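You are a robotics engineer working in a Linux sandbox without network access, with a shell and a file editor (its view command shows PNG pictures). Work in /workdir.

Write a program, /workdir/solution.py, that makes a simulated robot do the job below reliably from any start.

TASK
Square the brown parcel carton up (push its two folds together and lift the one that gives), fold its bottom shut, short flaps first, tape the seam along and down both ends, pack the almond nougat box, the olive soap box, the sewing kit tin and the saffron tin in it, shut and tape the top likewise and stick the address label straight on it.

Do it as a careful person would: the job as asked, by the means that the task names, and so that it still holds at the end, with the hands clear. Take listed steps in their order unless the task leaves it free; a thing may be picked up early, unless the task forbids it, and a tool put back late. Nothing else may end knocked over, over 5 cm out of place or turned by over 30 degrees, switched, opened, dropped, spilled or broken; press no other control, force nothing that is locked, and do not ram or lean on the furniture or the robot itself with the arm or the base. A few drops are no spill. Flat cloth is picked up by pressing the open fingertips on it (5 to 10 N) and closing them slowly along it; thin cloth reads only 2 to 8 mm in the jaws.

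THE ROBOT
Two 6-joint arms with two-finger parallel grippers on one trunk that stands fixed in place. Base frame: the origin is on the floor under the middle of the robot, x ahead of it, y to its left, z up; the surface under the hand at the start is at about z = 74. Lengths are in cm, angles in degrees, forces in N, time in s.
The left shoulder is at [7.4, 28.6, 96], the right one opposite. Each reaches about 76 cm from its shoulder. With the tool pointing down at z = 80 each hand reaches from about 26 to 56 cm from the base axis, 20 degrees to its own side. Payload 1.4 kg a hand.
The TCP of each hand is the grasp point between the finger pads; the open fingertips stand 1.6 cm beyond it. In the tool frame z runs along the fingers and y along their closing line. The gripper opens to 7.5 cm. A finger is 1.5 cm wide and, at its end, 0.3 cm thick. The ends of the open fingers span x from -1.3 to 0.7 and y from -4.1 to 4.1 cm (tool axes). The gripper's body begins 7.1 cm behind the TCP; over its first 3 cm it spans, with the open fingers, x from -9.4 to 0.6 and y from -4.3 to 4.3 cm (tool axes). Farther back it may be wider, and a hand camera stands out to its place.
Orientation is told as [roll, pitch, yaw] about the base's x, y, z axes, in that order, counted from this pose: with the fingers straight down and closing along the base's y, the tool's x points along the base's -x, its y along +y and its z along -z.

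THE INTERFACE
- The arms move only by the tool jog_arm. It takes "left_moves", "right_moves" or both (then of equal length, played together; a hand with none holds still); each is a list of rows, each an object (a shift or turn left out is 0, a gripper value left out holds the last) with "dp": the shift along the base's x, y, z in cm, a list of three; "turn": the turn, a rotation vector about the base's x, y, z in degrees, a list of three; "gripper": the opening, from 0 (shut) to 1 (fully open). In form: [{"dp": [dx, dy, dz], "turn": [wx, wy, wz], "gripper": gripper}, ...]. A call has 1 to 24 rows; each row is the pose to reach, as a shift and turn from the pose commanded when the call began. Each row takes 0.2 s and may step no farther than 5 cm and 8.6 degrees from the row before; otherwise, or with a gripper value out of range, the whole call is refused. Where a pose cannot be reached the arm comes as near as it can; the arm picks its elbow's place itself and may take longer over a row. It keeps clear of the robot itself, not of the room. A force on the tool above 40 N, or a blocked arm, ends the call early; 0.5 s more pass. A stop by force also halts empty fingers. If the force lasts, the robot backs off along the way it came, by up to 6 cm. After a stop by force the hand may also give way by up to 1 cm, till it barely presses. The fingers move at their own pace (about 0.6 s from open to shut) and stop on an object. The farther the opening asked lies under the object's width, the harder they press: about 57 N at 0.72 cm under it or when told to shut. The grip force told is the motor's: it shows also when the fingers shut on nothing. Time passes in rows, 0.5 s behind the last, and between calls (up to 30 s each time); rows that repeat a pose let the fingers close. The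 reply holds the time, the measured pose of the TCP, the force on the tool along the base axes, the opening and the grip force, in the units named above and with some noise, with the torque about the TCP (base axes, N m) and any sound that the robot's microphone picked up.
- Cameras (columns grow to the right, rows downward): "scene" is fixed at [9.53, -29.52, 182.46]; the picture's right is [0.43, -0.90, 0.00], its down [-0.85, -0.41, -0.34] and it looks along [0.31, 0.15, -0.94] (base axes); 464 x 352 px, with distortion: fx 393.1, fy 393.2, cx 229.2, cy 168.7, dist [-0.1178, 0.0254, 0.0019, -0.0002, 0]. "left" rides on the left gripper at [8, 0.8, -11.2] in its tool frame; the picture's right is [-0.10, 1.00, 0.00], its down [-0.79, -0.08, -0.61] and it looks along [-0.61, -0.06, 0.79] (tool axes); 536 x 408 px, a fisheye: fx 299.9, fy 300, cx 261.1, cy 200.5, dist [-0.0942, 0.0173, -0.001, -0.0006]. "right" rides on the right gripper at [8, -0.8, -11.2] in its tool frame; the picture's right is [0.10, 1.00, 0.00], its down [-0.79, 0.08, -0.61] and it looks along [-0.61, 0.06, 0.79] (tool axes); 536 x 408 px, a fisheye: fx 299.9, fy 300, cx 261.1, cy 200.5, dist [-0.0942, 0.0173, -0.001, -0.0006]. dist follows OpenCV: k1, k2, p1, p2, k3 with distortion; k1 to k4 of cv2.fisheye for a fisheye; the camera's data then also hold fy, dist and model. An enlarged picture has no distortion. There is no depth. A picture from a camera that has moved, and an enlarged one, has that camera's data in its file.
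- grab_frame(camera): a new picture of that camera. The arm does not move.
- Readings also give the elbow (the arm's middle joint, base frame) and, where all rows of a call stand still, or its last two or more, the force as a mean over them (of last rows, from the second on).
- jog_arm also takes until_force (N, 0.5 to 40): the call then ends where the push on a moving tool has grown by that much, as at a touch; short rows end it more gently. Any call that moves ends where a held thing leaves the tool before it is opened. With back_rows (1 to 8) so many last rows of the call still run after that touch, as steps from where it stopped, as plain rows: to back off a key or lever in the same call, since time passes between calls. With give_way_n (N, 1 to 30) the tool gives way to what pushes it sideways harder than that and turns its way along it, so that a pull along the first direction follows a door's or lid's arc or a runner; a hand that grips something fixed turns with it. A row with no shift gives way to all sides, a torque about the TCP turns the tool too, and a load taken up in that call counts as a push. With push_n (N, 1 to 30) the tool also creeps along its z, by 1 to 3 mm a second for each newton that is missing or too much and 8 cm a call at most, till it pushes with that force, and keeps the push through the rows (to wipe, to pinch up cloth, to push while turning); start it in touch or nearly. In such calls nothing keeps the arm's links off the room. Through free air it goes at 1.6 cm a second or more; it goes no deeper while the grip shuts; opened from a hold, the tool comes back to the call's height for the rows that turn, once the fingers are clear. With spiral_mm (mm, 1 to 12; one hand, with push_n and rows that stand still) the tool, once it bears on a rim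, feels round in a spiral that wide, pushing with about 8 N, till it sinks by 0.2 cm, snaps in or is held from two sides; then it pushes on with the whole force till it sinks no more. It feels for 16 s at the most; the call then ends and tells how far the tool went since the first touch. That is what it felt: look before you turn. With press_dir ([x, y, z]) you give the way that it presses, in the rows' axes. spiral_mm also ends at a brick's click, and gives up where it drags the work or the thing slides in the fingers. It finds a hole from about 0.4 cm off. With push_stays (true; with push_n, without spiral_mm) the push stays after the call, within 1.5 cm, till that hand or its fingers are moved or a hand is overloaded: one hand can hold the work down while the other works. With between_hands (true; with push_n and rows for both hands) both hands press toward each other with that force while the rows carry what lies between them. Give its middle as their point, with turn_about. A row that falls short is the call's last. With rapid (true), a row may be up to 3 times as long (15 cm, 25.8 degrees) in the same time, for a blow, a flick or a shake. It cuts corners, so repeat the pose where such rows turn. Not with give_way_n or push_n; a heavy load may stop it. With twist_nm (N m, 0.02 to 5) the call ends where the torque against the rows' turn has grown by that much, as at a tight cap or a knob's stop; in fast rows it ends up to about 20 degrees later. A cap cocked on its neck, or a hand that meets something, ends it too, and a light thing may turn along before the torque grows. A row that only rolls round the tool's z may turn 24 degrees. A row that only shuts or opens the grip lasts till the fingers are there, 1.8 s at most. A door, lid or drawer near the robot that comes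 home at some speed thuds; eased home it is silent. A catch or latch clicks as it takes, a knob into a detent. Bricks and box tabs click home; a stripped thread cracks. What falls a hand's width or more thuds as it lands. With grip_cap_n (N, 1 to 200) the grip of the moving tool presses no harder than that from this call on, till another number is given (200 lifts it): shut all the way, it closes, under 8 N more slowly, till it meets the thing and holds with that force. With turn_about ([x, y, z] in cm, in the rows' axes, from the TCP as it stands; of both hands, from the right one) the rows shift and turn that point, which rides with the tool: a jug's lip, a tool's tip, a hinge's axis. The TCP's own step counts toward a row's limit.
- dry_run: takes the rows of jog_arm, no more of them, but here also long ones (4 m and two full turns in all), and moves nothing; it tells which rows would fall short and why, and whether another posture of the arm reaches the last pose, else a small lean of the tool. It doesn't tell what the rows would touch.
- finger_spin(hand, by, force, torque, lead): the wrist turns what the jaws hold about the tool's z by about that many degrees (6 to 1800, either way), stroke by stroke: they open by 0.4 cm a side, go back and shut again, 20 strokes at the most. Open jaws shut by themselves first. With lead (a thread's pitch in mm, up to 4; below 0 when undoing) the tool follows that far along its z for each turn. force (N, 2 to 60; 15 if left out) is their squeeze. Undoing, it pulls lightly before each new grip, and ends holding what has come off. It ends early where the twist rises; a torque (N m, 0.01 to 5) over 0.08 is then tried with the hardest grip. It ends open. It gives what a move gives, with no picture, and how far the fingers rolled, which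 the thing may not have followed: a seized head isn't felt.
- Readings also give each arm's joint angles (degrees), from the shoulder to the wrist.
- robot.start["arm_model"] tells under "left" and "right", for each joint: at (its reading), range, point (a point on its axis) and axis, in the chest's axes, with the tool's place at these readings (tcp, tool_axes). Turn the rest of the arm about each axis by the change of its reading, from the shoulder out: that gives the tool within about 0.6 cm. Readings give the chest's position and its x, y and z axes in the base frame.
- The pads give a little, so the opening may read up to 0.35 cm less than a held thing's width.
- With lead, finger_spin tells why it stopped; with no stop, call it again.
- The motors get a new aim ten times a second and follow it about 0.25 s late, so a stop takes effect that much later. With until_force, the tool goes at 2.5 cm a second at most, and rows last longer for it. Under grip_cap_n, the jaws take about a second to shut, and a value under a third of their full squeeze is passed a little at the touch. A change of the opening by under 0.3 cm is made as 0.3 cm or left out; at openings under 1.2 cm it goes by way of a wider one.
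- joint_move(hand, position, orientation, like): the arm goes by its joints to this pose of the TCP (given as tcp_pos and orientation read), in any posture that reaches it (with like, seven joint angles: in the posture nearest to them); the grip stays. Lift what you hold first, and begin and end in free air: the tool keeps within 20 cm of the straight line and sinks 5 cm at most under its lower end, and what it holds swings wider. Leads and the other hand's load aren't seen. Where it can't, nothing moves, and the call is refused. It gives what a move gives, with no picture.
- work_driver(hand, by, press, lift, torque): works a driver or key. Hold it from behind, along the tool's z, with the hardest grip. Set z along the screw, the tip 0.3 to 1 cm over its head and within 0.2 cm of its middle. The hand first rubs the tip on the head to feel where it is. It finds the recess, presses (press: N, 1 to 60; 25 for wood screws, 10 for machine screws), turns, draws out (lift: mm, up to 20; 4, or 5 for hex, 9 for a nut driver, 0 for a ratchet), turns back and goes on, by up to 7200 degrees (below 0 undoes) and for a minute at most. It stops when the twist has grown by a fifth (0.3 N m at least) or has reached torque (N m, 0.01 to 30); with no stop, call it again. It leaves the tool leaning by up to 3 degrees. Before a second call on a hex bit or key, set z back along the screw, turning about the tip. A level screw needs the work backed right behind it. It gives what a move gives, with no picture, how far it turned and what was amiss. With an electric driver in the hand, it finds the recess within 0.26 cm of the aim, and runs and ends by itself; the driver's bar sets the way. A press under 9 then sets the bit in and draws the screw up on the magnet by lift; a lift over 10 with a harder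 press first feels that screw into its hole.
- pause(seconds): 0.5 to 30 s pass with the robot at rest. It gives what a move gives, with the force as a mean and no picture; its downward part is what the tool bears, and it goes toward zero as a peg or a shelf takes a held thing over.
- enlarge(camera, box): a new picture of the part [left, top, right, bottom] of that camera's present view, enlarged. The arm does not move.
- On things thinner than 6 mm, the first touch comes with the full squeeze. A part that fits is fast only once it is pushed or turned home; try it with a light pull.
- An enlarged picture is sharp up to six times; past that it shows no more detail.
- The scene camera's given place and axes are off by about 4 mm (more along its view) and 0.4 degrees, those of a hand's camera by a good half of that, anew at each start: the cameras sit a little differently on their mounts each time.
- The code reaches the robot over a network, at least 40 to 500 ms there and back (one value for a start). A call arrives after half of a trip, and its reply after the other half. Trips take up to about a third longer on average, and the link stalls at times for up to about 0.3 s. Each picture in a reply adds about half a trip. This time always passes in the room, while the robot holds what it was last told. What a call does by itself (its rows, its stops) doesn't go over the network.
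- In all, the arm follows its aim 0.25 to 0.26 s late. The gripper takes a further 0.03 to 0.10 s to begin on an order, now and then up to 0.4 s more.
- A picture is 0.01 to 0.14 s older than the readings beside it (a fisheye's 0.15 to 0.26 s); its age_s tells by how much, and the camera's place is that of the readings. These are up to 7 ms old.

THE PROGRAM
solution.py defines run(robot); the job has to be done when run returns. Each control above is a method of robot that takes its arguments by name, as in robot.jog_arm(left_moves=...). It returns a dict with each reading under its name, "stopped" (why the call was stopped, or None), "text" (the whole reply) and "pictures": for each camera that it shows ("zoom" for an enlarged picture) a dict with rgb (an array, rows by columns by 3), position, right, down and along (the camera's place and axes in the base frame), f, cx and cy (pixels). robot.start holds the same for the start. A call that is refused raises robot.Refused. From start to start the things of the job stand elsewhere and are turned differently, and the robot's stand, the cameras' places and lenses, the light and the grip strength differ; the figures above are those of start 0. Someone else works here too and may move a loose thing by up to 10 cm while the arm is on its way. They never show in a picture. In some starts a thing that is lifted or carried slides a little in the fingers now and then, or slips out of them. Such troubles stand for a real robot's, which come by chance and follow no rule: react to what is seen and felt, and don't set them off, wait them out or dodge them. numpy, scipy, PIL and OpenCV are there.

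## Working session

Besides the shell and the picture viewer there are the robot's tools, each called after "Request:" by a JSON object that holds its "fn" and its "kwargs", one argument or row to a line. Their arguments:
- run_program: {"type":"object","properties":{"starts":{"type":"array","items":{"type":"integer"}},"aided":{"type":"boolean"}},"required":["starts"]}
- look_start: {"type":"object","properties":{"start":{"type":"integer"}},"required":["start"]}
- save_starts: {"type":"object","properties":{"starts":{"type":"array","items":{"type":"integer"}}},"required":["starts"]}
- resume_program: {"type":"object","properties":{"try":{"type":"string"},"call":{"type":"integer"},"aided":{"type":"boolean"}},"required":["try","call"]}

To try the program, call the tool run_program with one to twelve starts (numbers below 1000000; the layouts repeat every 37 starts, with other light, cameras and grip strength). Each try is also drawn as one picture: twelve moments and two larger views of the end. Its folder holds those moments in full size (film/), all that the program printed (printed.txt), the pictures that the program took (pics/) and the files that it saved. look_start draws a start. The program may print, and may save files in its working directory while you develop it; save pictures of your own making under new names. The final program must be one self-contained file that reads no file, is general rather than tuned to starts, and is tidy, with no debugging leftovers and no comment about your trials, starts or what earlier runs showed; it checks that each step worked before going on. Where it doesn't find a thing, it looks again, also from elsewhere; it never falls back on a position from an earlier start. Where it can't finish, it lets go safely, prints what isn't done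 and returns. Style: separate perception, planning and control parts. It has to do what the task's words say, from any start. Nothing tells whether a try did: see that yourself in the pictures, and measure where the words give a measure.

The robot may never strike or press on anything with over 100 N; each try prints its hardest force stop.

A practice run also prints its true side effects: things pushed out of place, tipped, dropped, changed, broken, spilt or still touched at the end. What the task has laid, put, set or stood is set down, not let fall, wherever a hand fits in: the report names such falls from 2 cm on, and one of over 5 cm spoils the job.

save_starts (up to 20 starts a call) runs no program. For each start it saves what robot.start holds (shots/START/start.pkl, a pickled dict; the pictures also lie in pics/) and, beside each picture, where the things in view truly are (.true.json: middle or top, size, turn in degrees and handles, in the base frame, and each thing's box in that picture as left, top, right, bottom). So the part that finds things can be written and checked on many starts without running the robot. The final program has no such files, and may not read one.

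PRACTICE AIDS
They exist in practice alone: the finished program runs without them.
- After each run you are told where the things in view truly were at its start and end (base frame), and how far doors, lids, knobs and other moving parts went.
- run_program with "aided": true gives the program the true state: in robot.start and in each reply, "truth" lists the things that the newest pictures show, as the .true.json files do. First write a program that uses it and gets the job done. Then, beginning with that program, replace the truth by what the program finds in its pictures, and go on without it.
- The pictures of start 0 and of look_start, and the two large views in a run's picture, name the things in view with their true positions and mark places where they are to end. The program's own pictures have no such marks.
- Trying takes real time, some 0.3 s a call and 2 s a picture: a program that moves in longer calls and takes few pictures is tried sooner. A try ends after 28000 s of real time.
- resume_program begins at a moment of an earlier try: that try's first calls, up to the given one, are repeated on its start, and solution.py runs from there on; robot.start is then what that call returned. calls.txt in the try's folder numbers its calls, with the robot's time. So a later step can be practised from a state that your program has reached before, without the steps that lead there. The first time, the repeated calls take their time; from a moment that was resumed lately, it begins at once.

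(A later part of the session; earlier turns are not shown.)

Request:
{"fn": "resume_program", "kwargs": {
  "try": "108_start7",
  "call": 201,
  "aided": true
}}

```text
start 7: the program ran to its end; ended at 760 s after 129 calls; force stops 2, the hardest at 40 N; side effects: none; picture: runs/109_start7/film.png
truly, at the start (base frame, cm): brown parcel carton middle [46.0, 4.5, 74.2], turned -90.0 degrees; almond nougat box middle [60.4, -43.7, 75.3], turned -1.0 degrees; brown parcel carton inside top [41.5, 4.5, 82.8], turned -90.0 degrees; olive soap box middle [39.0, -31.2, 75.7], turned -88.0 degrees; sewing kit tin middle [51.2, -30.5, 75.2], turned -71.0 degrees; saffron tin middle [36.4, -46.7, 75.2], turned -98.0 degrees; address label middle [50.5, 42.5, 81.5], turned -90.0 degrees; drawer front panel middle [38.3, -70.0, 77.6], turned -90.0 degrees; softener insert middle [42.5, -53.6, 75.9], turned -87.0 degrees; label feeder middle [53.1, 42.5, 77.7], turned -90.0 degrees; liquid detergent gate middle [55.0, -54.0, 76.8], turned -85.0 degrees; red tape gun middle [49.4, 26.5, 76.9], turned 0.0 degrees; soap drawer body middle [54.6, -70.0, 76.4], turned -90.0 degrees; bleach insert middle [41.5, -85.9, 75.9], turned -94.0 degrees; brown parcel carton left bottom flap middle [37.0, 8.0, 74.9], turned to 0.0 degrees (shut 90.0, open 0.0); brown parcel carton left wall middle [46.0, 8.0, 74.9], turned to 2.0 degrees (shut 90.0, open 0.0)
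truly, at the end (base frame, cm): brown parcel carton middle [44.3, -17.8, 79.2], turned -107.0 degrees; almond nougat box middle [32.0, -14.3, 76.0], turned -22.0 degrees; brown parcel carton inside top [36.0, -15.2, 74.8], turned -107.0 degrees; olive soap box middle [38.9, -17.7, 76.3], turned -21.0 degrees; sewing kit tin middle [42.2, -9.9, 77.5], turned -20.0 degrees; saffron tin middle [32.7, -12.7, 78.5], turned -21.0 degrees; address label middle [50.5, 42.5, 81.5], turned -90.0 degrees; brown parcel carton right wall middle [32.3, -27.1, 79.2], turned to 87.7 degrees (shut 90.0, open 0.0); brown parcel carton right top flap middle [33.4, -22.9, 83.7], turned to 92.5 degrees (shut 90.0, open 0.0); softener insert middle [42.5, -53.6, 75.9], turned -87.0 degrees; drawer front panel middle [38.3, -70.0, 77.6], turned -90.0 degrees; red tape gun middle [48.5, 26.0, 76.9], turned -5.0 degrees; brown parcel carton back top flap middle [27.5, -13.2, 88.6], turned to -0.8 degrees (shut 90.0, open 0.0); label feeder middle [53.1, 42.5, 77.7], turned -90.0 degrees; brown parcel carton right bottom flap middle [33.4, -22.9, 74.5], turned to 89.7 degrees (shut 90.0, open 0.0); brown parcel carton left top flap middle [38.6, -7.4, 86.2], turned to 57.3 degrees (shut 90.0, open 0.0)
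truly, parts that move: brown parcel carton left bottom flap turns from 90 (shut) to 0 (open) degrees: 0 at the start, 0 to 90.4 on the way, 89.7 at the end; brown parcel carton left wall turns from 90 (shut) to 0 (open) degrees: 2 at the start, 2 to 90.8 on the way, 87.7 at the end; brown parcel carton front top flap turns from 90 (shut) to 0 (open) degrees: 1 at the start, -8.4 to 10 on the way, -1.4 at the end; brown parcel carton left top flap turns from 90 (shut) to 0 (open) degrees: 1.3 at the start, -0.3 to 118.3 on the way, 57.3 at the end; brown parcel carton back top flap turns from 90 (shut) to 0 (open) degrees: 1.1 at the start, -14.1 to 14.7 on the way, -0.8 at the end; brown parcel carton right wall turns from 90 (shut) to 0 (open) degrees: 90.8 at the start, 87.7 to 90.8 on the way, 87.7 at the end; brown parcel carton right bottom flap turns from 90 (shut) to 0 (open) degrees: 98.9 at the start, 89.7 to 98.9 on the way, 89.7 at the end; brown parcel carton right top flap turns from 90 (shut) to 0 (open) degrees: -0 at the start, -0 to 151.6 on the way, 92.5 at the end
10.2  -1.5  -0.9] rv [-0.1 -2.3 -6.3] o 2.2 14.8
taping (3, (0, 30)) 7 [ 0.28  0.76 -0.58] [2.8 3.3 0.7]
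[274] -12 6 -90 -44 0 s -18.1 n -0.3 z -5.0 g -49 side 1 [('b', 3, [-7.6, -0.6]), ('f', 0, [9.7, 0.4])]
[277] -12 6 -90 -44 0 s -16.6 n -0.2 z -6.0 g -45 side -0 
[279] -12 0 -90 -44 5 s -9.9 n -1.8 z 0.5 g -51 side -5 [('b', 3, [-7.6, -3.4]), ('f', 0, [9.7, -2.2])]
[281] -11 0 0 -32 6 s -12.1 n -1.4 z -2.1 g -30 side -3 
[283] -3 0 0 -22 6 s -6.0 n -1.9 z -3.4 g -18 side -4 [('b', 3, [-7.5, -8.3])]
[288] 4 0 0 -2 6 s 1.2 n -3.5 z -5.1 g 1 side -12 [('b', 3, [-1.5, -15.7])]
[290] 12 0 0 20 6 s 3.4 n -5.2 z -4.8 g 32 side -16 [('b', 0, [-1.8, -17.4]), ('f', -7, [13.7, -9.5])]
  STOP 291 stopped in row 6 (left hand): the arm was blocked; the commanded pose is now the measured one
[292] 16 0 0 26 5 s 3.6 n -5.8 z -4.2 g 43 side -16 [('b', 0, [-2.0, -18.3]), ('f', -8, [13.1, -9.6])]
[294] 12 4 90 47 0 s 6.1 n -4.4 z -2.3 g 60 side -17 [('b', -14, [-0.4, -20.7]), ('f', -6, [14.1, -11.1])]
  STOP 296 stopped in row 4 (left hand): the arm was blocked; the commanded pose is now the measured one
[297] 12 4 90 47 0 s 5.6 n -4.7 z -2.9 g 57 side -16 [('b', -14, [-0.4, -20.7]), ('f', -4, [14.1, -11.1])]
  SHORT 298 left  row 10 (row 10: the arm would meet the other arm; short by 0.8 cm and 2.0 degrees)
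[299] 12 4 90 47 0 s 8.2 n -4.4 z -2.9 g 51 side -26 [('b', -6, [1.8, -22.2]), ('f', -1, [14.4, -10.2])]
  SHORT 300 left  row 1 (row 1: the arm would meet the other arm; short by 0.8 cm and 2.0 degrees)
[301] 12 4 90 47 0 s 8.3 n -4.6 z -3.1 g 50 side -27 
[303] 12 6 90 47 5 s 10.2 n -5.8 z -3.0 g 44 side -33 [('b', -2, [2.0, -22.9]), ('f', -2, [14.2, -10.5])]
  STOP 304 stopped in row 6 (left hand): the arm was blocked (hand on something outside); the commanded pose is now the m
  SHORT 304 left  row 5 (row 5: the arm would meet the other arm; short by 0.3 cm and 1.0 degrees)
[305] 12 -9 90 15 0 s 9.7 n -6.5 z -4.1 g 38 side -33 [('b', 5, [1.6, -22.7]), ('f', -1, [14.2, -10.7])]
[307] -8 0 0 -8 0 s -6.3 n -3.6 z 9.2 g -15 side -24 [('b', -1, [-0.2, -20.4]), ('f', -1, [14.5, -11.1])]
[315]  grip [-9.6 -1.8 -1.8] rv [ -1.3 -29.8  -5. ] o 2.19 52.4
[318] back grip [-9.9 -1.7 -1.5] rv [ 1.1 42.5 -2.9] o 2.19 16.6
[321] nose grip [-10.6  -1.6  -1.2] rv [ 1.4 42.4 -3.5] o 2.19 52.4
[63.3  28.22 74.08] [64.7 26.5 74. ]
[323] 45 grip [-10.5  -1.8  -0.8] rv [-0.2 87.1  0.2] o 2.2 16.9
[325] 0 grip [-10.  -2.  -0.] rv [ -7.3 179.2   0. ] o 2.19 16.2
true box 37.4 -9.6 -15.6
```

```bash
cd /workdir; wc -l *.py; cut -c1-260 runs/109_start7/printed.txt | head -90
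```

```text
   14 mont.py
    7 res.py
 1376 solution.py
 1397 total
olive soap box -0.5 [ 1.5 -5.  -5.   0.   0. ]
[203] at | r [ 40.6 -31.1  76.4] e[0.1 0.  0.3] r[-0. -0. -0.] F[0. 0. 0.] o7.37
[207] in 5.42 [42.77 -3.75 77.3 ] | r [44.5 -1.6 78.7] e[1.7 2.2 2.2] r[ 5. -5.  0.] F[-1.  0.  3.] o5.42
sewing kit tin 0.4 [-1.5 24.  24.   0.   0. ]
[211] at | r [ 50.  -31.   76.4] e[ 0.2 -0.   0.4] r[-0. -0.  0.] F[0. 1. 1.] o7.5
[215] in 5.6 [47.93  1.27 77.3 ] | r [49.1  2.5 79.2] e[1.2 1.2 2.7] r[ 3. -3.  0.] F[-1. -1.  6.] o5.59
saffron tin 0.9 [ 2.1 24.  24.   0.   0. ]
[219] at | r [ 38.6 -47.1  76.4] e[ 0.1 -0.1  0.4] r[-0. -0.  0.] F[-0.  0.  0.] o6.69
[223] in 4.58 [42.2   6.16 79.9 ] | r [42.3  6.2 80.1] e[0.1 0.1 1. ] r[ 0. -0. -0.] F[2. 0. 2.] o4.58
true box 42.3 1.0 -45.4
[229]  [('nougat', [-3.9, 0.1, -3.4], 0), ('soap', [3.8, -1.4, -3.1], 3), ('kit', [4.2, 7.0, -1.9], 21), ('tin', [-3.7, 1.4, -0.9], 0)]
styles {'left': (20, 25, 35, 35), 'right': (0, 0, 45, 35)} 0.4
[233] broken  lt 5@[-0.1 12.1] rt 59@[  0.1 -12.3] lw 91 rw 91 ft 1@[ 8.6 -0.2] bt 1@[-8.7  0. ] | tips [-0.5 11.8  3. ] [-0.  -6.5  3.4] F [-2.  1.  1.] [ 1. -5.  3.]
[236] broken  rt 36@[  0.  -12.3] lt 60@[-0.1 12. ] rw 91 lw 91 bt 1@[-8.7 -0.1] ft 1@[ 8.6 -0.3] | tips [-0.3  6.5  2.8] [  0.  -10.4   2.8] F [1. 6. 3.] [-1.  0.  1.]
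[240] last  rt 148@[ -0.  -12.4] lt 118@[-0.1 12. ] rw 91 lw 91 ft 1@[ 8.6 -0.3] | tips [ 1.4  5.8 -2.6] [-0.1 -8.6 -4.8] F [ 2. -4.  9.] [0. 1. 2.]
[243] let go  lt 71@[-0.1 12. ] rt 92@[ -0.  -12.4] bt 1@[-8.8 -0.2] ft 1@[ 8.6 -0.3] lw 91 rw 91 | tips [-0.   6.   7.1] [-0.  -6.7  7.4] F [ 0.  0. -0.] [-1.  1. -1.]
true box 42.0 0.9 -45.5
styles {'left': (0, 0, 45, 35), 'right': (-80, -25, 35, 35)} 1.5
[247] broken  ft 10@[7.1 0.1] bt 4@[-10.2   0.4] lt 71@[-1.5 12.5] rt 92@[ -1.6 -11.9] rw 91 lw 91 | tips [-10.2  -0.5   2.7] [6.3 1.2 3.4] F [-4. -1.  0.] [ 9. -0.  5.]
[250] broken  ft 0@[ 9.8 -0.3] bt 15@[-7.5  0. ] lt 72@[ 1.8 12. ] rt 92@[  0.4 -12.3] lw 88 rw 88 | tips [-6.9 -0.5  2.4] [9.6 1.  3.1] F [-17.  -1.  12.] [10. -0.  2.]
  STOP 252 stopped in row 20 (left hand): the force on the tool passed its limit at 40 N (the readings are from after the
[253] last  ft 0@[ 9.4 -0. ] bt 13@[-8.   0.2] lt 73@[ 1.3 12.2] rt 92@[  0.1 -12. ] lw 88 | tips [-8.7 -0.6  2.6] [9.6 1.9 1.9] F [-1.  0.  4.] [ 0. -4. -1.]
  STOP 255 stopped in row 6 (left hand): the force on the tool passed its limit at 40 N (the readings are from after the 
[256] let go  ft 0@[ 9.4 -0. ] bt 13@[-8.   0.2] lt 72@[ 1.4 12.3] rt 92@[  0.1 -12. ] lw 88 | tips [-8.7 -0.5  2.3] [9.8 2.1 2. ] F [-2.  1.  3.] [ 1. -1.  1.]
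true box 42.7 0.4 -47.6
[265] hangs grip [-10.2  -1.5  -0.9] rv [-0.1 -2.3 -6.3] o 2.2 14.8
taping (3, (0, 30)) 7 [ 0.28  0.76 -0.58] [2.8 3.3 0.7]
[274] -12 6 -90 -44 0 s -18.1 n -0.3 z -5.0 g -49 side 1 [('b', 3, [-7.6, -0.6]), ('f', 0, [9.7, 0.4])]
[277] -12 6 -90 -44 0 s -16.6 n -0.2 z -6.0 g -45 side -0 
[279] -12 0 -90 -44 5 s -9.9 n -1.8 z 0.5 g -51 side -5 [('b', 3, [-7.6, -3.4]), ('f', 0, [9.7, -2.2])]
[281] -11 0 0 -32 6 s -12.1 n -1.4 z -2.1 g -30 side -3 
[283] -3 0 0 -22 6 s -6.0 n -1.9 z -3.4 g -18 side -4 [('b', 3, [-7.5, -8.3])]
[288] 4 0 0 -2 6 s 1.2 n -3.5 z -5.1 g 1 side -12 [('b', 3, [-1.5, -15.7])]
[290] 12 0 0 20 6 s 3.4 n -5.2 z -4.8 g 32 side -16 [('b', 0, [-1.8, -17.4]), ('f', -7, [13.7, -9.5])]
  STOP 291 stopped in row 6 (left hand): the arm was blocked; the commanded pose is now the measured one
[292] 16 0 0 26 5 s 3.6 n -5.8 z -4.2 g 43 side -16 [('b', 0, [-2.0, -18.3]), ('f', -8, [13.1, -9.6])]
[294] 12 4 90 47 0 s 6.1 n -4.4 z -2.3 g 60 side -17 [('b', -14, [-0.4, -20.7]), ('f', -6, [14.1, -11.1])]
  STOP 296 stopped in row 4 (left hand): the arm was blocked; the commanded pose is now the measured one
[297] 12 4 90 47 0 s 5.6 n -4.7 z -2.9 g 57 side -16 [('b', -14, [-0.4, -20.7]), ('f', -4, [14.1, -11.1])]
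  SHORT 298 left  row 10 (row 10: the arm would meet the other arm; short by 0.8 cm and 2.0 degrees)
[299] 12 4 90 47 0 s 8.2 n -4.4 z -2.9 g 51 side -26 [('b', -6, [1.8, -22.2]), ('f', -1, [14.4, -10.2])]
  SHORT 300 left  row 1 (row 1: the arm would meet the other arm; short by 0.8 cm and 2.0 degrees)
[301] 12 4 90 47 0 s 8.3 n -4.6 z -3.1 g 50 side -27 
[303] 12 6 90 47 5 s 10.2 n -5.8 z -3.0 g 44 side -33 [('b', -2, [2.0, -22.9]), ('f', -2, [14.2, -10.5])]
  STOP 304 stopped in row 6 (left hand): the arm was blocked (hand on something outside); the commanded pose is now the m
  SHORT 304 left  row 5 (row 5: the arm would meet the other arm; short by 0.3 cm and 1.0 degrees)
[305] 12 -9 90 15 0 s 9.7 n -6.5 z -4.1 g 38 side -33 [('b', 5, [1.6, -22.7]), ('f', -1, [14.2, -10.7])]
[307] -8 0 0 -8 0 s -6.3 n -3.6 z 9.2 g -15 side -24 [('b', -1, [-0.2, -20.4]), ('f', -1, [14.5, -11.1])]
[315]  grip [-9.6 -1.8 -1.8] rv [ -1.3 -29.8  -5. ] o 2.19 52.4
[318] back grip [-9.9 -1.7 -1.5] rv [ 1.1 42.5 -2.9] o 2.19 16.6
[321] nose grip [-10.6  -1.6  -1.2] rv [ 1.4 42.4 -3.5] o 2.19 52.4
[63.3  28.22 74.08] [64.7 26.5 74. ]
[323] 45 grip [-10.5  -1.8  -0.8] rv [-0.2 87.1  0.2] o 2.2 16.9
[325] 0 grip [-10.  -2.  -0.] rv [ -7.3 179.2   0. ] o 2.19 16.2
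true box 37.4 -9.6 -15.6
```

```bash
cd /workdir; cat geom.py camera.py control.py
```

```text
cat: geom.py: No such file or directory
cat: camera.py: No such file or directory
cat: control.py: No such file or directory
```

```bash
cd /workdir; cat plan.py
```

```text
cat: plan.py: No such file or directory
```

```bash
cd /workdir; ls -la; cat mk.sh
```

```text
total 144
drwxr-xr-x   9 agent agent  4096 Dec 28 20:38 .
drwxr-xr-x  22 root  root   4096 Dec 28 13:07 ..
drwxr-xr-x   2 agent agent  4096 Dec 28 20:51 __pycache__
-rwxr-xr-x   1 agent agent   291 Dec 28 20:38 mk.sh
-rw-r--r--   1 agent agent   861 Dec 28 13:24 mont.py
drwxr-xr-x   2 agent agent  4096 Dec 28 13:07 pics
-rw-r--r--   1 agent agent   508 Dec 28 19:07 res.py
drwxr-xr-x 121 agent agent  4096 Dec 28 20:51 runs
drwxr-xr-x  39 agent agent  4096 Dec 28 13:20 shots
-rw-r--r--   1 agent agent 82133 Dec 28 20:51 solution.py
drwxr-xr-x   2 agent agent  4096 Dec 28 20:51 src
drwxr-xr-x   3 agent agent  4096 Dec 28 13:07 start0
drwxr-xr-x   2 agent agent  4096 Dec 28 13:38 v
#!/bin/bash
# experiment build: library + dev + extra files + stdin
cd /workdir; cat src/geom.py src/camera.py src/see.py src/plan.py src/control.py src/dev.py src/cheat.py src/strokes.py src/sq.py src/skills.py src/tape.py src/pack.py "$@" - > solution.py
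python3 -m py_compile solution.py
```

```bash
cd /workdir/src; wc -l *.py; cat geom.py camera.py control.py
```

```text
   56 camera.py
   92 cheat.py
  150 control.py
   65 dev.py
  203 dev0.py
   19 e_flap.py
   25 e_gun.py
   13 e_roll.py
   28 e_sq.py
   35 e_square.py
   15 e_tip.py
   22 e_up.py
  198 geom.py
   63 pack.py
  234 plan.py
   45 see.py
   83 skills.py
  116 sq.py
   88 strokes.py
  174 tape.py
 1724 total
import itertools
import math

import cv2
import numpy as np
from scipy import ndimage, optimize
from scipy.sparse.csgraph import dijkstra
from scipy.spatial.distance import cdist
from scipy.spatial.transform import Rotation

# ======================================================================================
# Geometry: poses are 4x4 matrices in the base frame, lengths in cm, angles in degrees
# ======================================================================================

TABLE = 74.0
EX, EY, EZ = np.eye(3)
TOOL_DOWN = np.diag([-1.0, 1.0, -1.0])
HANDS = ("left", "right")


def vec(*v):
    return np.array(v, float)


def unit(v):
    v = np.asarray(v, float)
    return v / math.sqrt(v @ v)


def sind(a):
    return np.sin(np.radians(a))


def cosd(a):
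    return np.cos(np.radians(a))


def wrap(a, period=360.0):
    return (a + period / 2) % period - period / 2


def rot(axis, angle):
    x, y, z = unit(axis)
    c, s = math.cos(math.radians(angle)), math.sin(math.radians(angle))
    v = 1 - c
    return np.array([[c + x * x * v, x * y * v - z * s, x * z * v + y * s],
                     [y * x * v + z * s, c + y * y * v, y * z * v - x * s],
                     [z * x * v - y * s, z * y * v + x * s, c + z * z * v]])


def from_rotvec(w):
    return Rotation.from_rotvec(w, degrees=True).as_matrix()


def rotvec(R):
    return Rotation.from_matrix(R).as_rotvec(degrees=True)


def pose(p=(0, 0, 0), R=np.eye(3)):
    T = np.eye(4)
    T[:3, :3], T[:3, 3] = R, p
    return T


def inv(T):
    return pose(-T[:3, :3].T @ T[:3, 3], T[:3, :3].T)


def apply(T, points):
    return np.asarray(points, float) @ T[:3, :3].T + T[:3, 3]


def shifted(T, d):
    return pose(T[:3, 3] + np.asarray(d, float), T[:3, :3])


def turn_about(point, axis, angle):
    R = rot(axis, angle)
    return pose(np.asarray(point, float) - R @ np.asarray(point, float), R)


def blend(A, B, s):
    w = rotvec(B[:3, :3] @ A[:3, :3].T)
    return pose(A[:3, 3] + s * (B[:3, 3] - A[:3, 3]), from_rotvec(s * w) @ A[:3, :3])


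def apart(A, B):
    """Distance and angle between two poses."""
    return np.linalg.norm(A[:3, 3] - B[:3, 3]), np.linalg.norm(rotvec(B[:3, :3] @ A[:3, :3].T))


def tool_axes(z, y):
    """Tool orientation with the fingers along z, closing as nearly along y as they can."""
    z = unit(z)
    y = unit(np.asarray(y, float) - z * (z @ np.asarray(y, float)))
    return np.column_stack([np.cross(y, z), y, z])


def down(yaw=0.0, lean=0.0, side=0.0):
    """Fingers down at this yaw; lean swings them away from the camera's side, side to the left."""
    return rot(EZ, yaw) @ rot(EX, side) @ rot(EY, -lean) @ TOOL_DOWN


def yaw_of(v):
    return math.degrees(math.atan2(v[1], v[0]))


def heading(yaw):
    return vec(cosd(yaw), sind(yaw), 0.0)


# ======================================================================================
# Arm kinematics. Joints: base yaw, shoulder, elbow, wrist pitch, wrist yaw, roll
# ======================================================================================

ARM_FOOT = {"left": vec(6, 30, 96), "right": vec(6, -30, 96)}
MIRROR = {"left": -1.0, "right": 1.0}
JOINT_LOW = vec(-148, -88, 2, -88, 2, -118)
JOINT_HIGH = vec(173, 118, 175, 88, 178, 118)
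SHOULDER_OUT, UPPER_ARM, FOREARM, WRIST_LINK = 2.0, 26.4, (24.5, 6.0), 7.4
WRIST_TO_TCP = vec(4.4, 0.0, 16.63)
FLANGE_AXES = np.array([[0.0, 0, 1], [0, 1, 0], [-1, 0, 0]])


def arm_frames(hand, q):
    """Frames at the foot, shoulder, elbow, wrist pitch joint, wrist centre and TCP."""
    m = MIRROR[hand]
    foot = pose(ARM_FOOT[hand], rot(EZ, m * q[0]))
    shoulder = foot @ pose((SHOULDER_OUT, 0, 0), rot(EY, q[1]))
    elbow = shoulder @ pose((0, 0, UPPER_ARM), rot(EY, q[2] - 90))
    pitch = elbow @ pose((FOREARM[0], 0, FOREARM[1]), rot(EY, q[3]))
    wrist = pitch @ pose((WRIST_LINK, 0, 0), rot(EZ, -m * (q[4] - 90)))
    tcp = wrist @ pose(R=rot(EX, m * q[5]) @ FLANGE_AXES) @ pose(WRIST_TO_TCP)
    return foot, shoulder, elbow, pitch, wrist, tcp


def joints_for(hand, T):
    """Elbow-up joint angles for a TCP pose and their least distance to a limit (below 0: out of reach)."""
    m = MIRROR[hand]
    w = T[:3, 3] - T[:3, :3] @ WRIST_TO_TCP - ARM_FOOT[hand]
    a = math.atan2(w[1], w[0])
    c, s = math.cos(a), math.sin(a)
    R = np.array([[c, s, 0], [-s, c, 0], [0, 0, 1]]) @ T[:3, :3]
    z = R[:, 2]
    swing = math.asin(max(-1.0, min(1.0, z[1])))
    phi = math.atan2(-z[2], z[0])
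    if phi < -math.pi / 2:
        phi += 2 * math.pi
    up = vec(math.sin(phi), 0, math.cos(phi))
    roll = math.atan2(R[:, 1] @ up, -R[:, 0] @ up)
    r = math.hypot(w[0], w[1]) - SHOULDER_OUT - WRIST_LINK * math.cos(phi)
    h = w[2] + WRIST_LINK * math.sin(phi)
    fore, d = math.hypot(*FOREARM), math.hypot(r, h)
    spare = UPPER_ARM + fore - d
    bend = math.acos(max(-1.0, min(1.0, (d * d - UPPER_ARM ** 2 - fore ** 2) / (2 * UPPER_ARM * fore))))
    q2 = math.atan2(r, h) - math.atan2(fore * math.sin(bend), UPPER_ARM + fore * math.cos(bend))
    q3 = bend + math.atan2(FOREARM[1], FOREARM[0])
    q = np.degrees([m * a, q2, q3, phi - q2 - q3 + math.pi / 2, math.pi / 2 - m * swing, m * roll])
    return q, min(np.min(q - JOINT_LOW), np.min(JOINT_HIGH - q), spare * 6.0)


def reach(hand, T):
    return joints_for(hand, T)[1]


JOINT_STIFFNESS = vec(80, 80, 80, 10, 10, 10)


def jacobian(hand, q):
    """Maps joint turns (rad) to the TCP's shift (m) and turn (rad)."""
    m = MIRROR[hand]
    foot, shoulder, elbow, pitch, wrist, tcp = arm_frames(hand, q)
    joints = [(foot, m * EZ), (shoulder, EY), (elbow, EY), (pitch, EY), (wrist, -m * EZ), (wrist, m * EX)]
    J = np.zeros((6, 6))
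    for i, (T, a) in enumerate(joints):
        J[3:, i] = T[:3, :3] @ a
        J[:3, i] = np.cross(J[3:, i], tcp[:3, 3] - T[:3, 3]) / 100
    return J


def exerting(hand, T, loads):
    """The pose to command so that the soft arm stands at T while it exerts these (force, point) loads."""
    if not loads:
        return T
    q = joints_for(hand, T)[0]
    wrench = sum(np.concatenate([force, np.cross((point - T[:3, 3]) / 100, force)]) for force, point in loads)
    bent = q + np.degrees(jacobian(hand, q).T @ wrench / JOINT_STIFFNESS)
    return arm_frames(hand, bent)[-1] @ inv(arm_frames(hand, q)[-1]) @ T


def pressing(hand, T, force, point=None):
    return exerting(hand, T, [(np.asarray(force, float), T[:3, 3] if point is None else np.asarray(point, float))])


def joint_path(hand, A, B, count=12):
    """Poses from A to B along which every joint turns steadily."""
    qa, qb = joints_for(hand, A)[0], joints_for(hand, B)[0]
    return [arm_frames(hand, qa + (qb - qa) * k / count)[-1] for k in range(1, count)] + [B]


# ======================================================================================
# Perception
# ======================================================================================

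class Camera:
    """A picture with its camera model."""

    def __init__(self, data):
        self.rgb = np.asarray(data["rgb"], np.uint8) if "rgb" in data else None
        self.T = pose(data["position"], Rotation.from_matrix(
            np.column_stack([data["right"], data["down"], data["along"]])).as_matrix())
        self.f = vec(data["f"], data.get("fy", data["f"]))
        self.c = vec(data["cx"], data["cy"])
        self.dist = np.array(data.get("dist", [0.0] * 5), float)
        self.fisheye = data.get("model") == "fisheye"

    def project(self, points):
        p = apply(inv(self.T), points)
        k = self.dist
        if self.fisheye:
            r = np.maximum(np.hypot(p[..., 0], p[..., 1]), 1e-9)
            t = np.minimum(np.arctan2(r, p[..., 2]), 1.6)
            t2 = t * t
            xy = p[..., :2] * (t * (1 + t2 * (k[0] + t2 * (k[1] + t2 * (k[2] + t2 * k[3])))) / r)[..., None]
        else:
            z = np.maximum(p[..., 2], 1e-3)
            x, y = p[..., 0] / z, p[..., 1] / z
            r2 = np.minimum(x * x + y * y, 1.5)
            s = 1 + r2 * (k[0] + r2 * (k[1] + r2 * k[4]))
            xy = np.stack([x * s + 2 * k[2] * x * y + k[3] * (r2 + 2 * x * x),
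                           y * s + k[2] * (r2 + 2 * y * y) + 2 * k[3] * x * y], -1)
        return xy * self.f + self.c

    def rays(self, pixels):
        pixels = np.asarray(pixels, float)
        xy = (pixels - self.c) / self.f
        k = self.dist
        if self.fisheye:
            r = np.maximum(np.linalg.norm(xy, axis=-1), 1e-9)
            t = r.copy()
            for _ in range(12):
                t2 = t * t
                t = np.minimum(r / (1 + t2 * (k[0] + t2 * (k[1] + t2 * (k[2] + t2 * k[3])))), 1.6)
            d = np.concatenate([xy * (np.sin(t) / r)[..., None], np.cos(t)[..., None]], -1)
        else:
            K = np.eye(3)
            xy = cv2.undistortPoints(xy.reshape(-1, 1, 2), K, k).reshape(xy.shape)
            d = np.concatenate([xy, np.ones_like(xy[..., :1])], -1)
            d /= np.linalg.norm(d, axis=-1, keepdims=True)
        return d @ self.T[:3, :3].T

    def on_plane(self, pixels, z):
        d = self.rays(pixels)
        return self.T[:3, 3] + d * ((z - self.T[2, 3]) / d[..., 2])[..., None]


# ======================================================================================
# Control
# ======================================================================================

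class Failure(Exception):
    """A step could not be done."""


def other(hand):
    return HANDS[hand == "left"]


class Arms:
    """Moves the two arms and keeps track of what they were last told."""

    def __init__(self, robot, room):
        self.robot, self.room = robot, room
        self.state = dict(robot.start)
        self.aim = {hand: self.at(hand) for hand in HANDS}
        self.held = dict.fromkeys(HANDS)
        self.weight = dict.fromkeys(HANDS)
        self.heard = []

    def at(self, hand):
        R = Rotation.from_euler("xyz", self.state[hand + "_orientation"], degrees=True).as_matrix()
        return pose(self.state[hand + "_tcp_pos"], R @ TOOL_DOWN)

    def fingertip(self, hand):
        return apply(self.at(hand), FINGER_END.mean(axis=0))

    def span(self):
        return np.linalg.norm(self.fingertip("left") - self.fingertip("right"))

    def opening(self, hand):
        return self.state[hand + "_opening"]

    def force(self, hand):
        return vec(*self.state[hand + "_ft_force"])

    def body(self, hand, opening=None, tips=True):
        return Body(hand, self.opening(hand) if opening is None else opening, self.held[hand], tips)

    def obstacles(self, hand=None, without=()):
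        """The room and, if a hand is named, the other arm as it stands."""
        balls = None if hand is None else self.body(other(hand)).at(self.at(other(hand)))
        return Obstacles(self.room.blocks(without), balls)

    def call(self, name, **arguments):
        reply = getattr(self.robot, name)(**arguments)
        self.state.update(reply)
        self.heard += [sound.strip() for sound in (reply.get("heard") or "").split(",") if sound.strip()]
        return reply

    def look(self, camera):
        return Camera(self.call("grab_frame", camera=camera)["pictures"][camera])

    def enlarge(self, camera, box):
        return Camera(self.call("enlarge", camera=camera, box=[int(b) for b in box])["pictures"]["zoom"])

    def wait(self, seconds):
        while seconds >= 0.5:
            self.call("pause", seconds=min(seconds, 30))
            seconds -= 30

    def bearing(self, hand, T, loads=()):
        """The command that holds the hand at T with what it carries, and with these further loads."""
        carried = [] if self.weight[hand] is None else [(self.weight[hand][0] * EZ, apply(T, self.weight[hand][1]))]
        return exerting(hand, T, carried + list(loads))

    def play(self, rows, grip=None, **options):
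        """Send rows of poses, as many for each hand. Returns None, or why the arms stopped short."""
        for first in range(0, len(next(iter(rows.values()))), 24):
            moves = {}
            for hand, poses in rows.items():
                A = self.aim[hand]
                jaws = {"gripper": grip[hand] / 7.5} if grip and hand in grip else {}
                moves[hand + "_moves"] = [dict(dp=(T[:3, 3] - A[:3, 3]).tolist(),
                                               turn=rotvec(T[:3, :3] @ A[:3, :3].T).tolist(), **jaws)
                                          for T in poses[first:first + 24]]
            reply = self.call("jog_arm", **moves, **options)
            stop = reply["stopped"] or next((key for key in reply if "out of reach" in key), None)
            for hand, poses in rows.items():
                self.aim[hand] = self.bearing(hand, self.at(hand)) if stop else poses[first:first + 24][-1]
            if stop:
                return stop
        return None

    def move(self, ways, step=3.0, turn=6.0, hold=1, grip=None, **options):
        """Go through way points, a list for each hand, on straight lines and in step with each other."""
        rows = {hand: [] for hand in ways}
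        last = {hand: self.aim[hand] for hand in ways}
        for k in range(max(len(way) for way in ways.values())):
            goal = {hand: way[min(k, len(way) - 1)] for hand, way in ways.items()}
            count = max(1, *(math.ceil(max(d / step, a / turn) - 1e-6) for d, a in
                             (apart(last[hand], goal[hand]) for hand in ways)))
            for hand in ways:
                rows[hand] += [blend(last[hand], goal[hand], (i + 1) / count) for i in range(count)]
            last = goal
        return self.play({hand: rows[hand] + [last[hand]] * hold for hand in ways}, grip, **options)

    def grip(self, hand, opening, force=200, hold=2):
        self.move({hand: [self.aim[hand]]}, hold=hold, grip={hand: opening}, grip_cap_n=force)
        return self.opening(hand)

    def travel(self, goals, grip=None, without=()):
        """Bring hands to these poses through free air, round whatever is in the way."""
        for attempt in range(3):
            stop = None
            for ways in self.schedule(goals, grip or {}, without):
                ways = {hand: [self.bearing(hand, arm_frames(hand, q)[-1]) for q in way] for hand, way in ways.items()}
                slow = any(self.weight[hand] for hand in ways)
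                stop = stop or self.move(ways, step=3.5 if slow else 4.8, turn=5.0 if slow else 7.5, grip=grip)
            if stop is None:
                return self.true_up(goals)
        raise Failure("an arm cannot get to where it is needed")

    def true_up(self, goals):
        """In free air: take up what the readings still differ from these poses."""
        gaps = {hand: apart(self.at(hand), T) for hand, T in goals.items()}
        astray = [hand for hand, (distance, angle) in gaps.items() if distance > 0.7 or angle > 2.5]
        for hand in astray:
            self.aim[hand] = self.bearing(hand, self.at(hand))
        if astray:
            self.move({hand: [self.bearing(hand, goals[hand])] for hand in astray})

    def schedule(self, goals, grip, without):
        """Joint rows for the hands: together if they stay apart, else one after the other."""
        bodies = {hand: self.body(hand, max(self.opening(hand), grip.get(hand, 0))) for hand in HANDS}
        blocks, plans = self.room.blocks(without), []
        for order in itertools.permutations(goals):
            stands, ways, worst = {hand: self.at(hand) for hand in HANDS}, {}, 0.0
            for hand in order:
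                obstacles = Obstacles(blocks, bodies[other(hand)].at(stands[other(hand)]))
                nodes, lack = route(bodies[hand], stands[hand], goals[hand], obstacles)
                ways[hand] = [q for qa, qb in zip(nodes, nodes[1:]) for q in joint_line(qa, qb, 6.5)]
                stands[hand], worst = goals[hand], max(worst, lack)
            plans.append((worst, ways))
            if worst < 0.3:
                break
        ways = min(plans, key=lambda plan: plan[0])[1]
        if len(ways) == 2:
            count = max(len(way) for way in ways.values())
            even = {hand: [way[math.ceil((k + 1) * len(way) / count) - 1] for k in range(count)]
                    for hand, way in ways.items()}
            if all(arms_gap(bodies["left"].at_joints(a), bodies["right"].at_joints(b)) > 2
                   for a, b in zip(even["left"], even["right"])):
                return [even]
        return [{hand: way} for hand, way in ways.items()]
```

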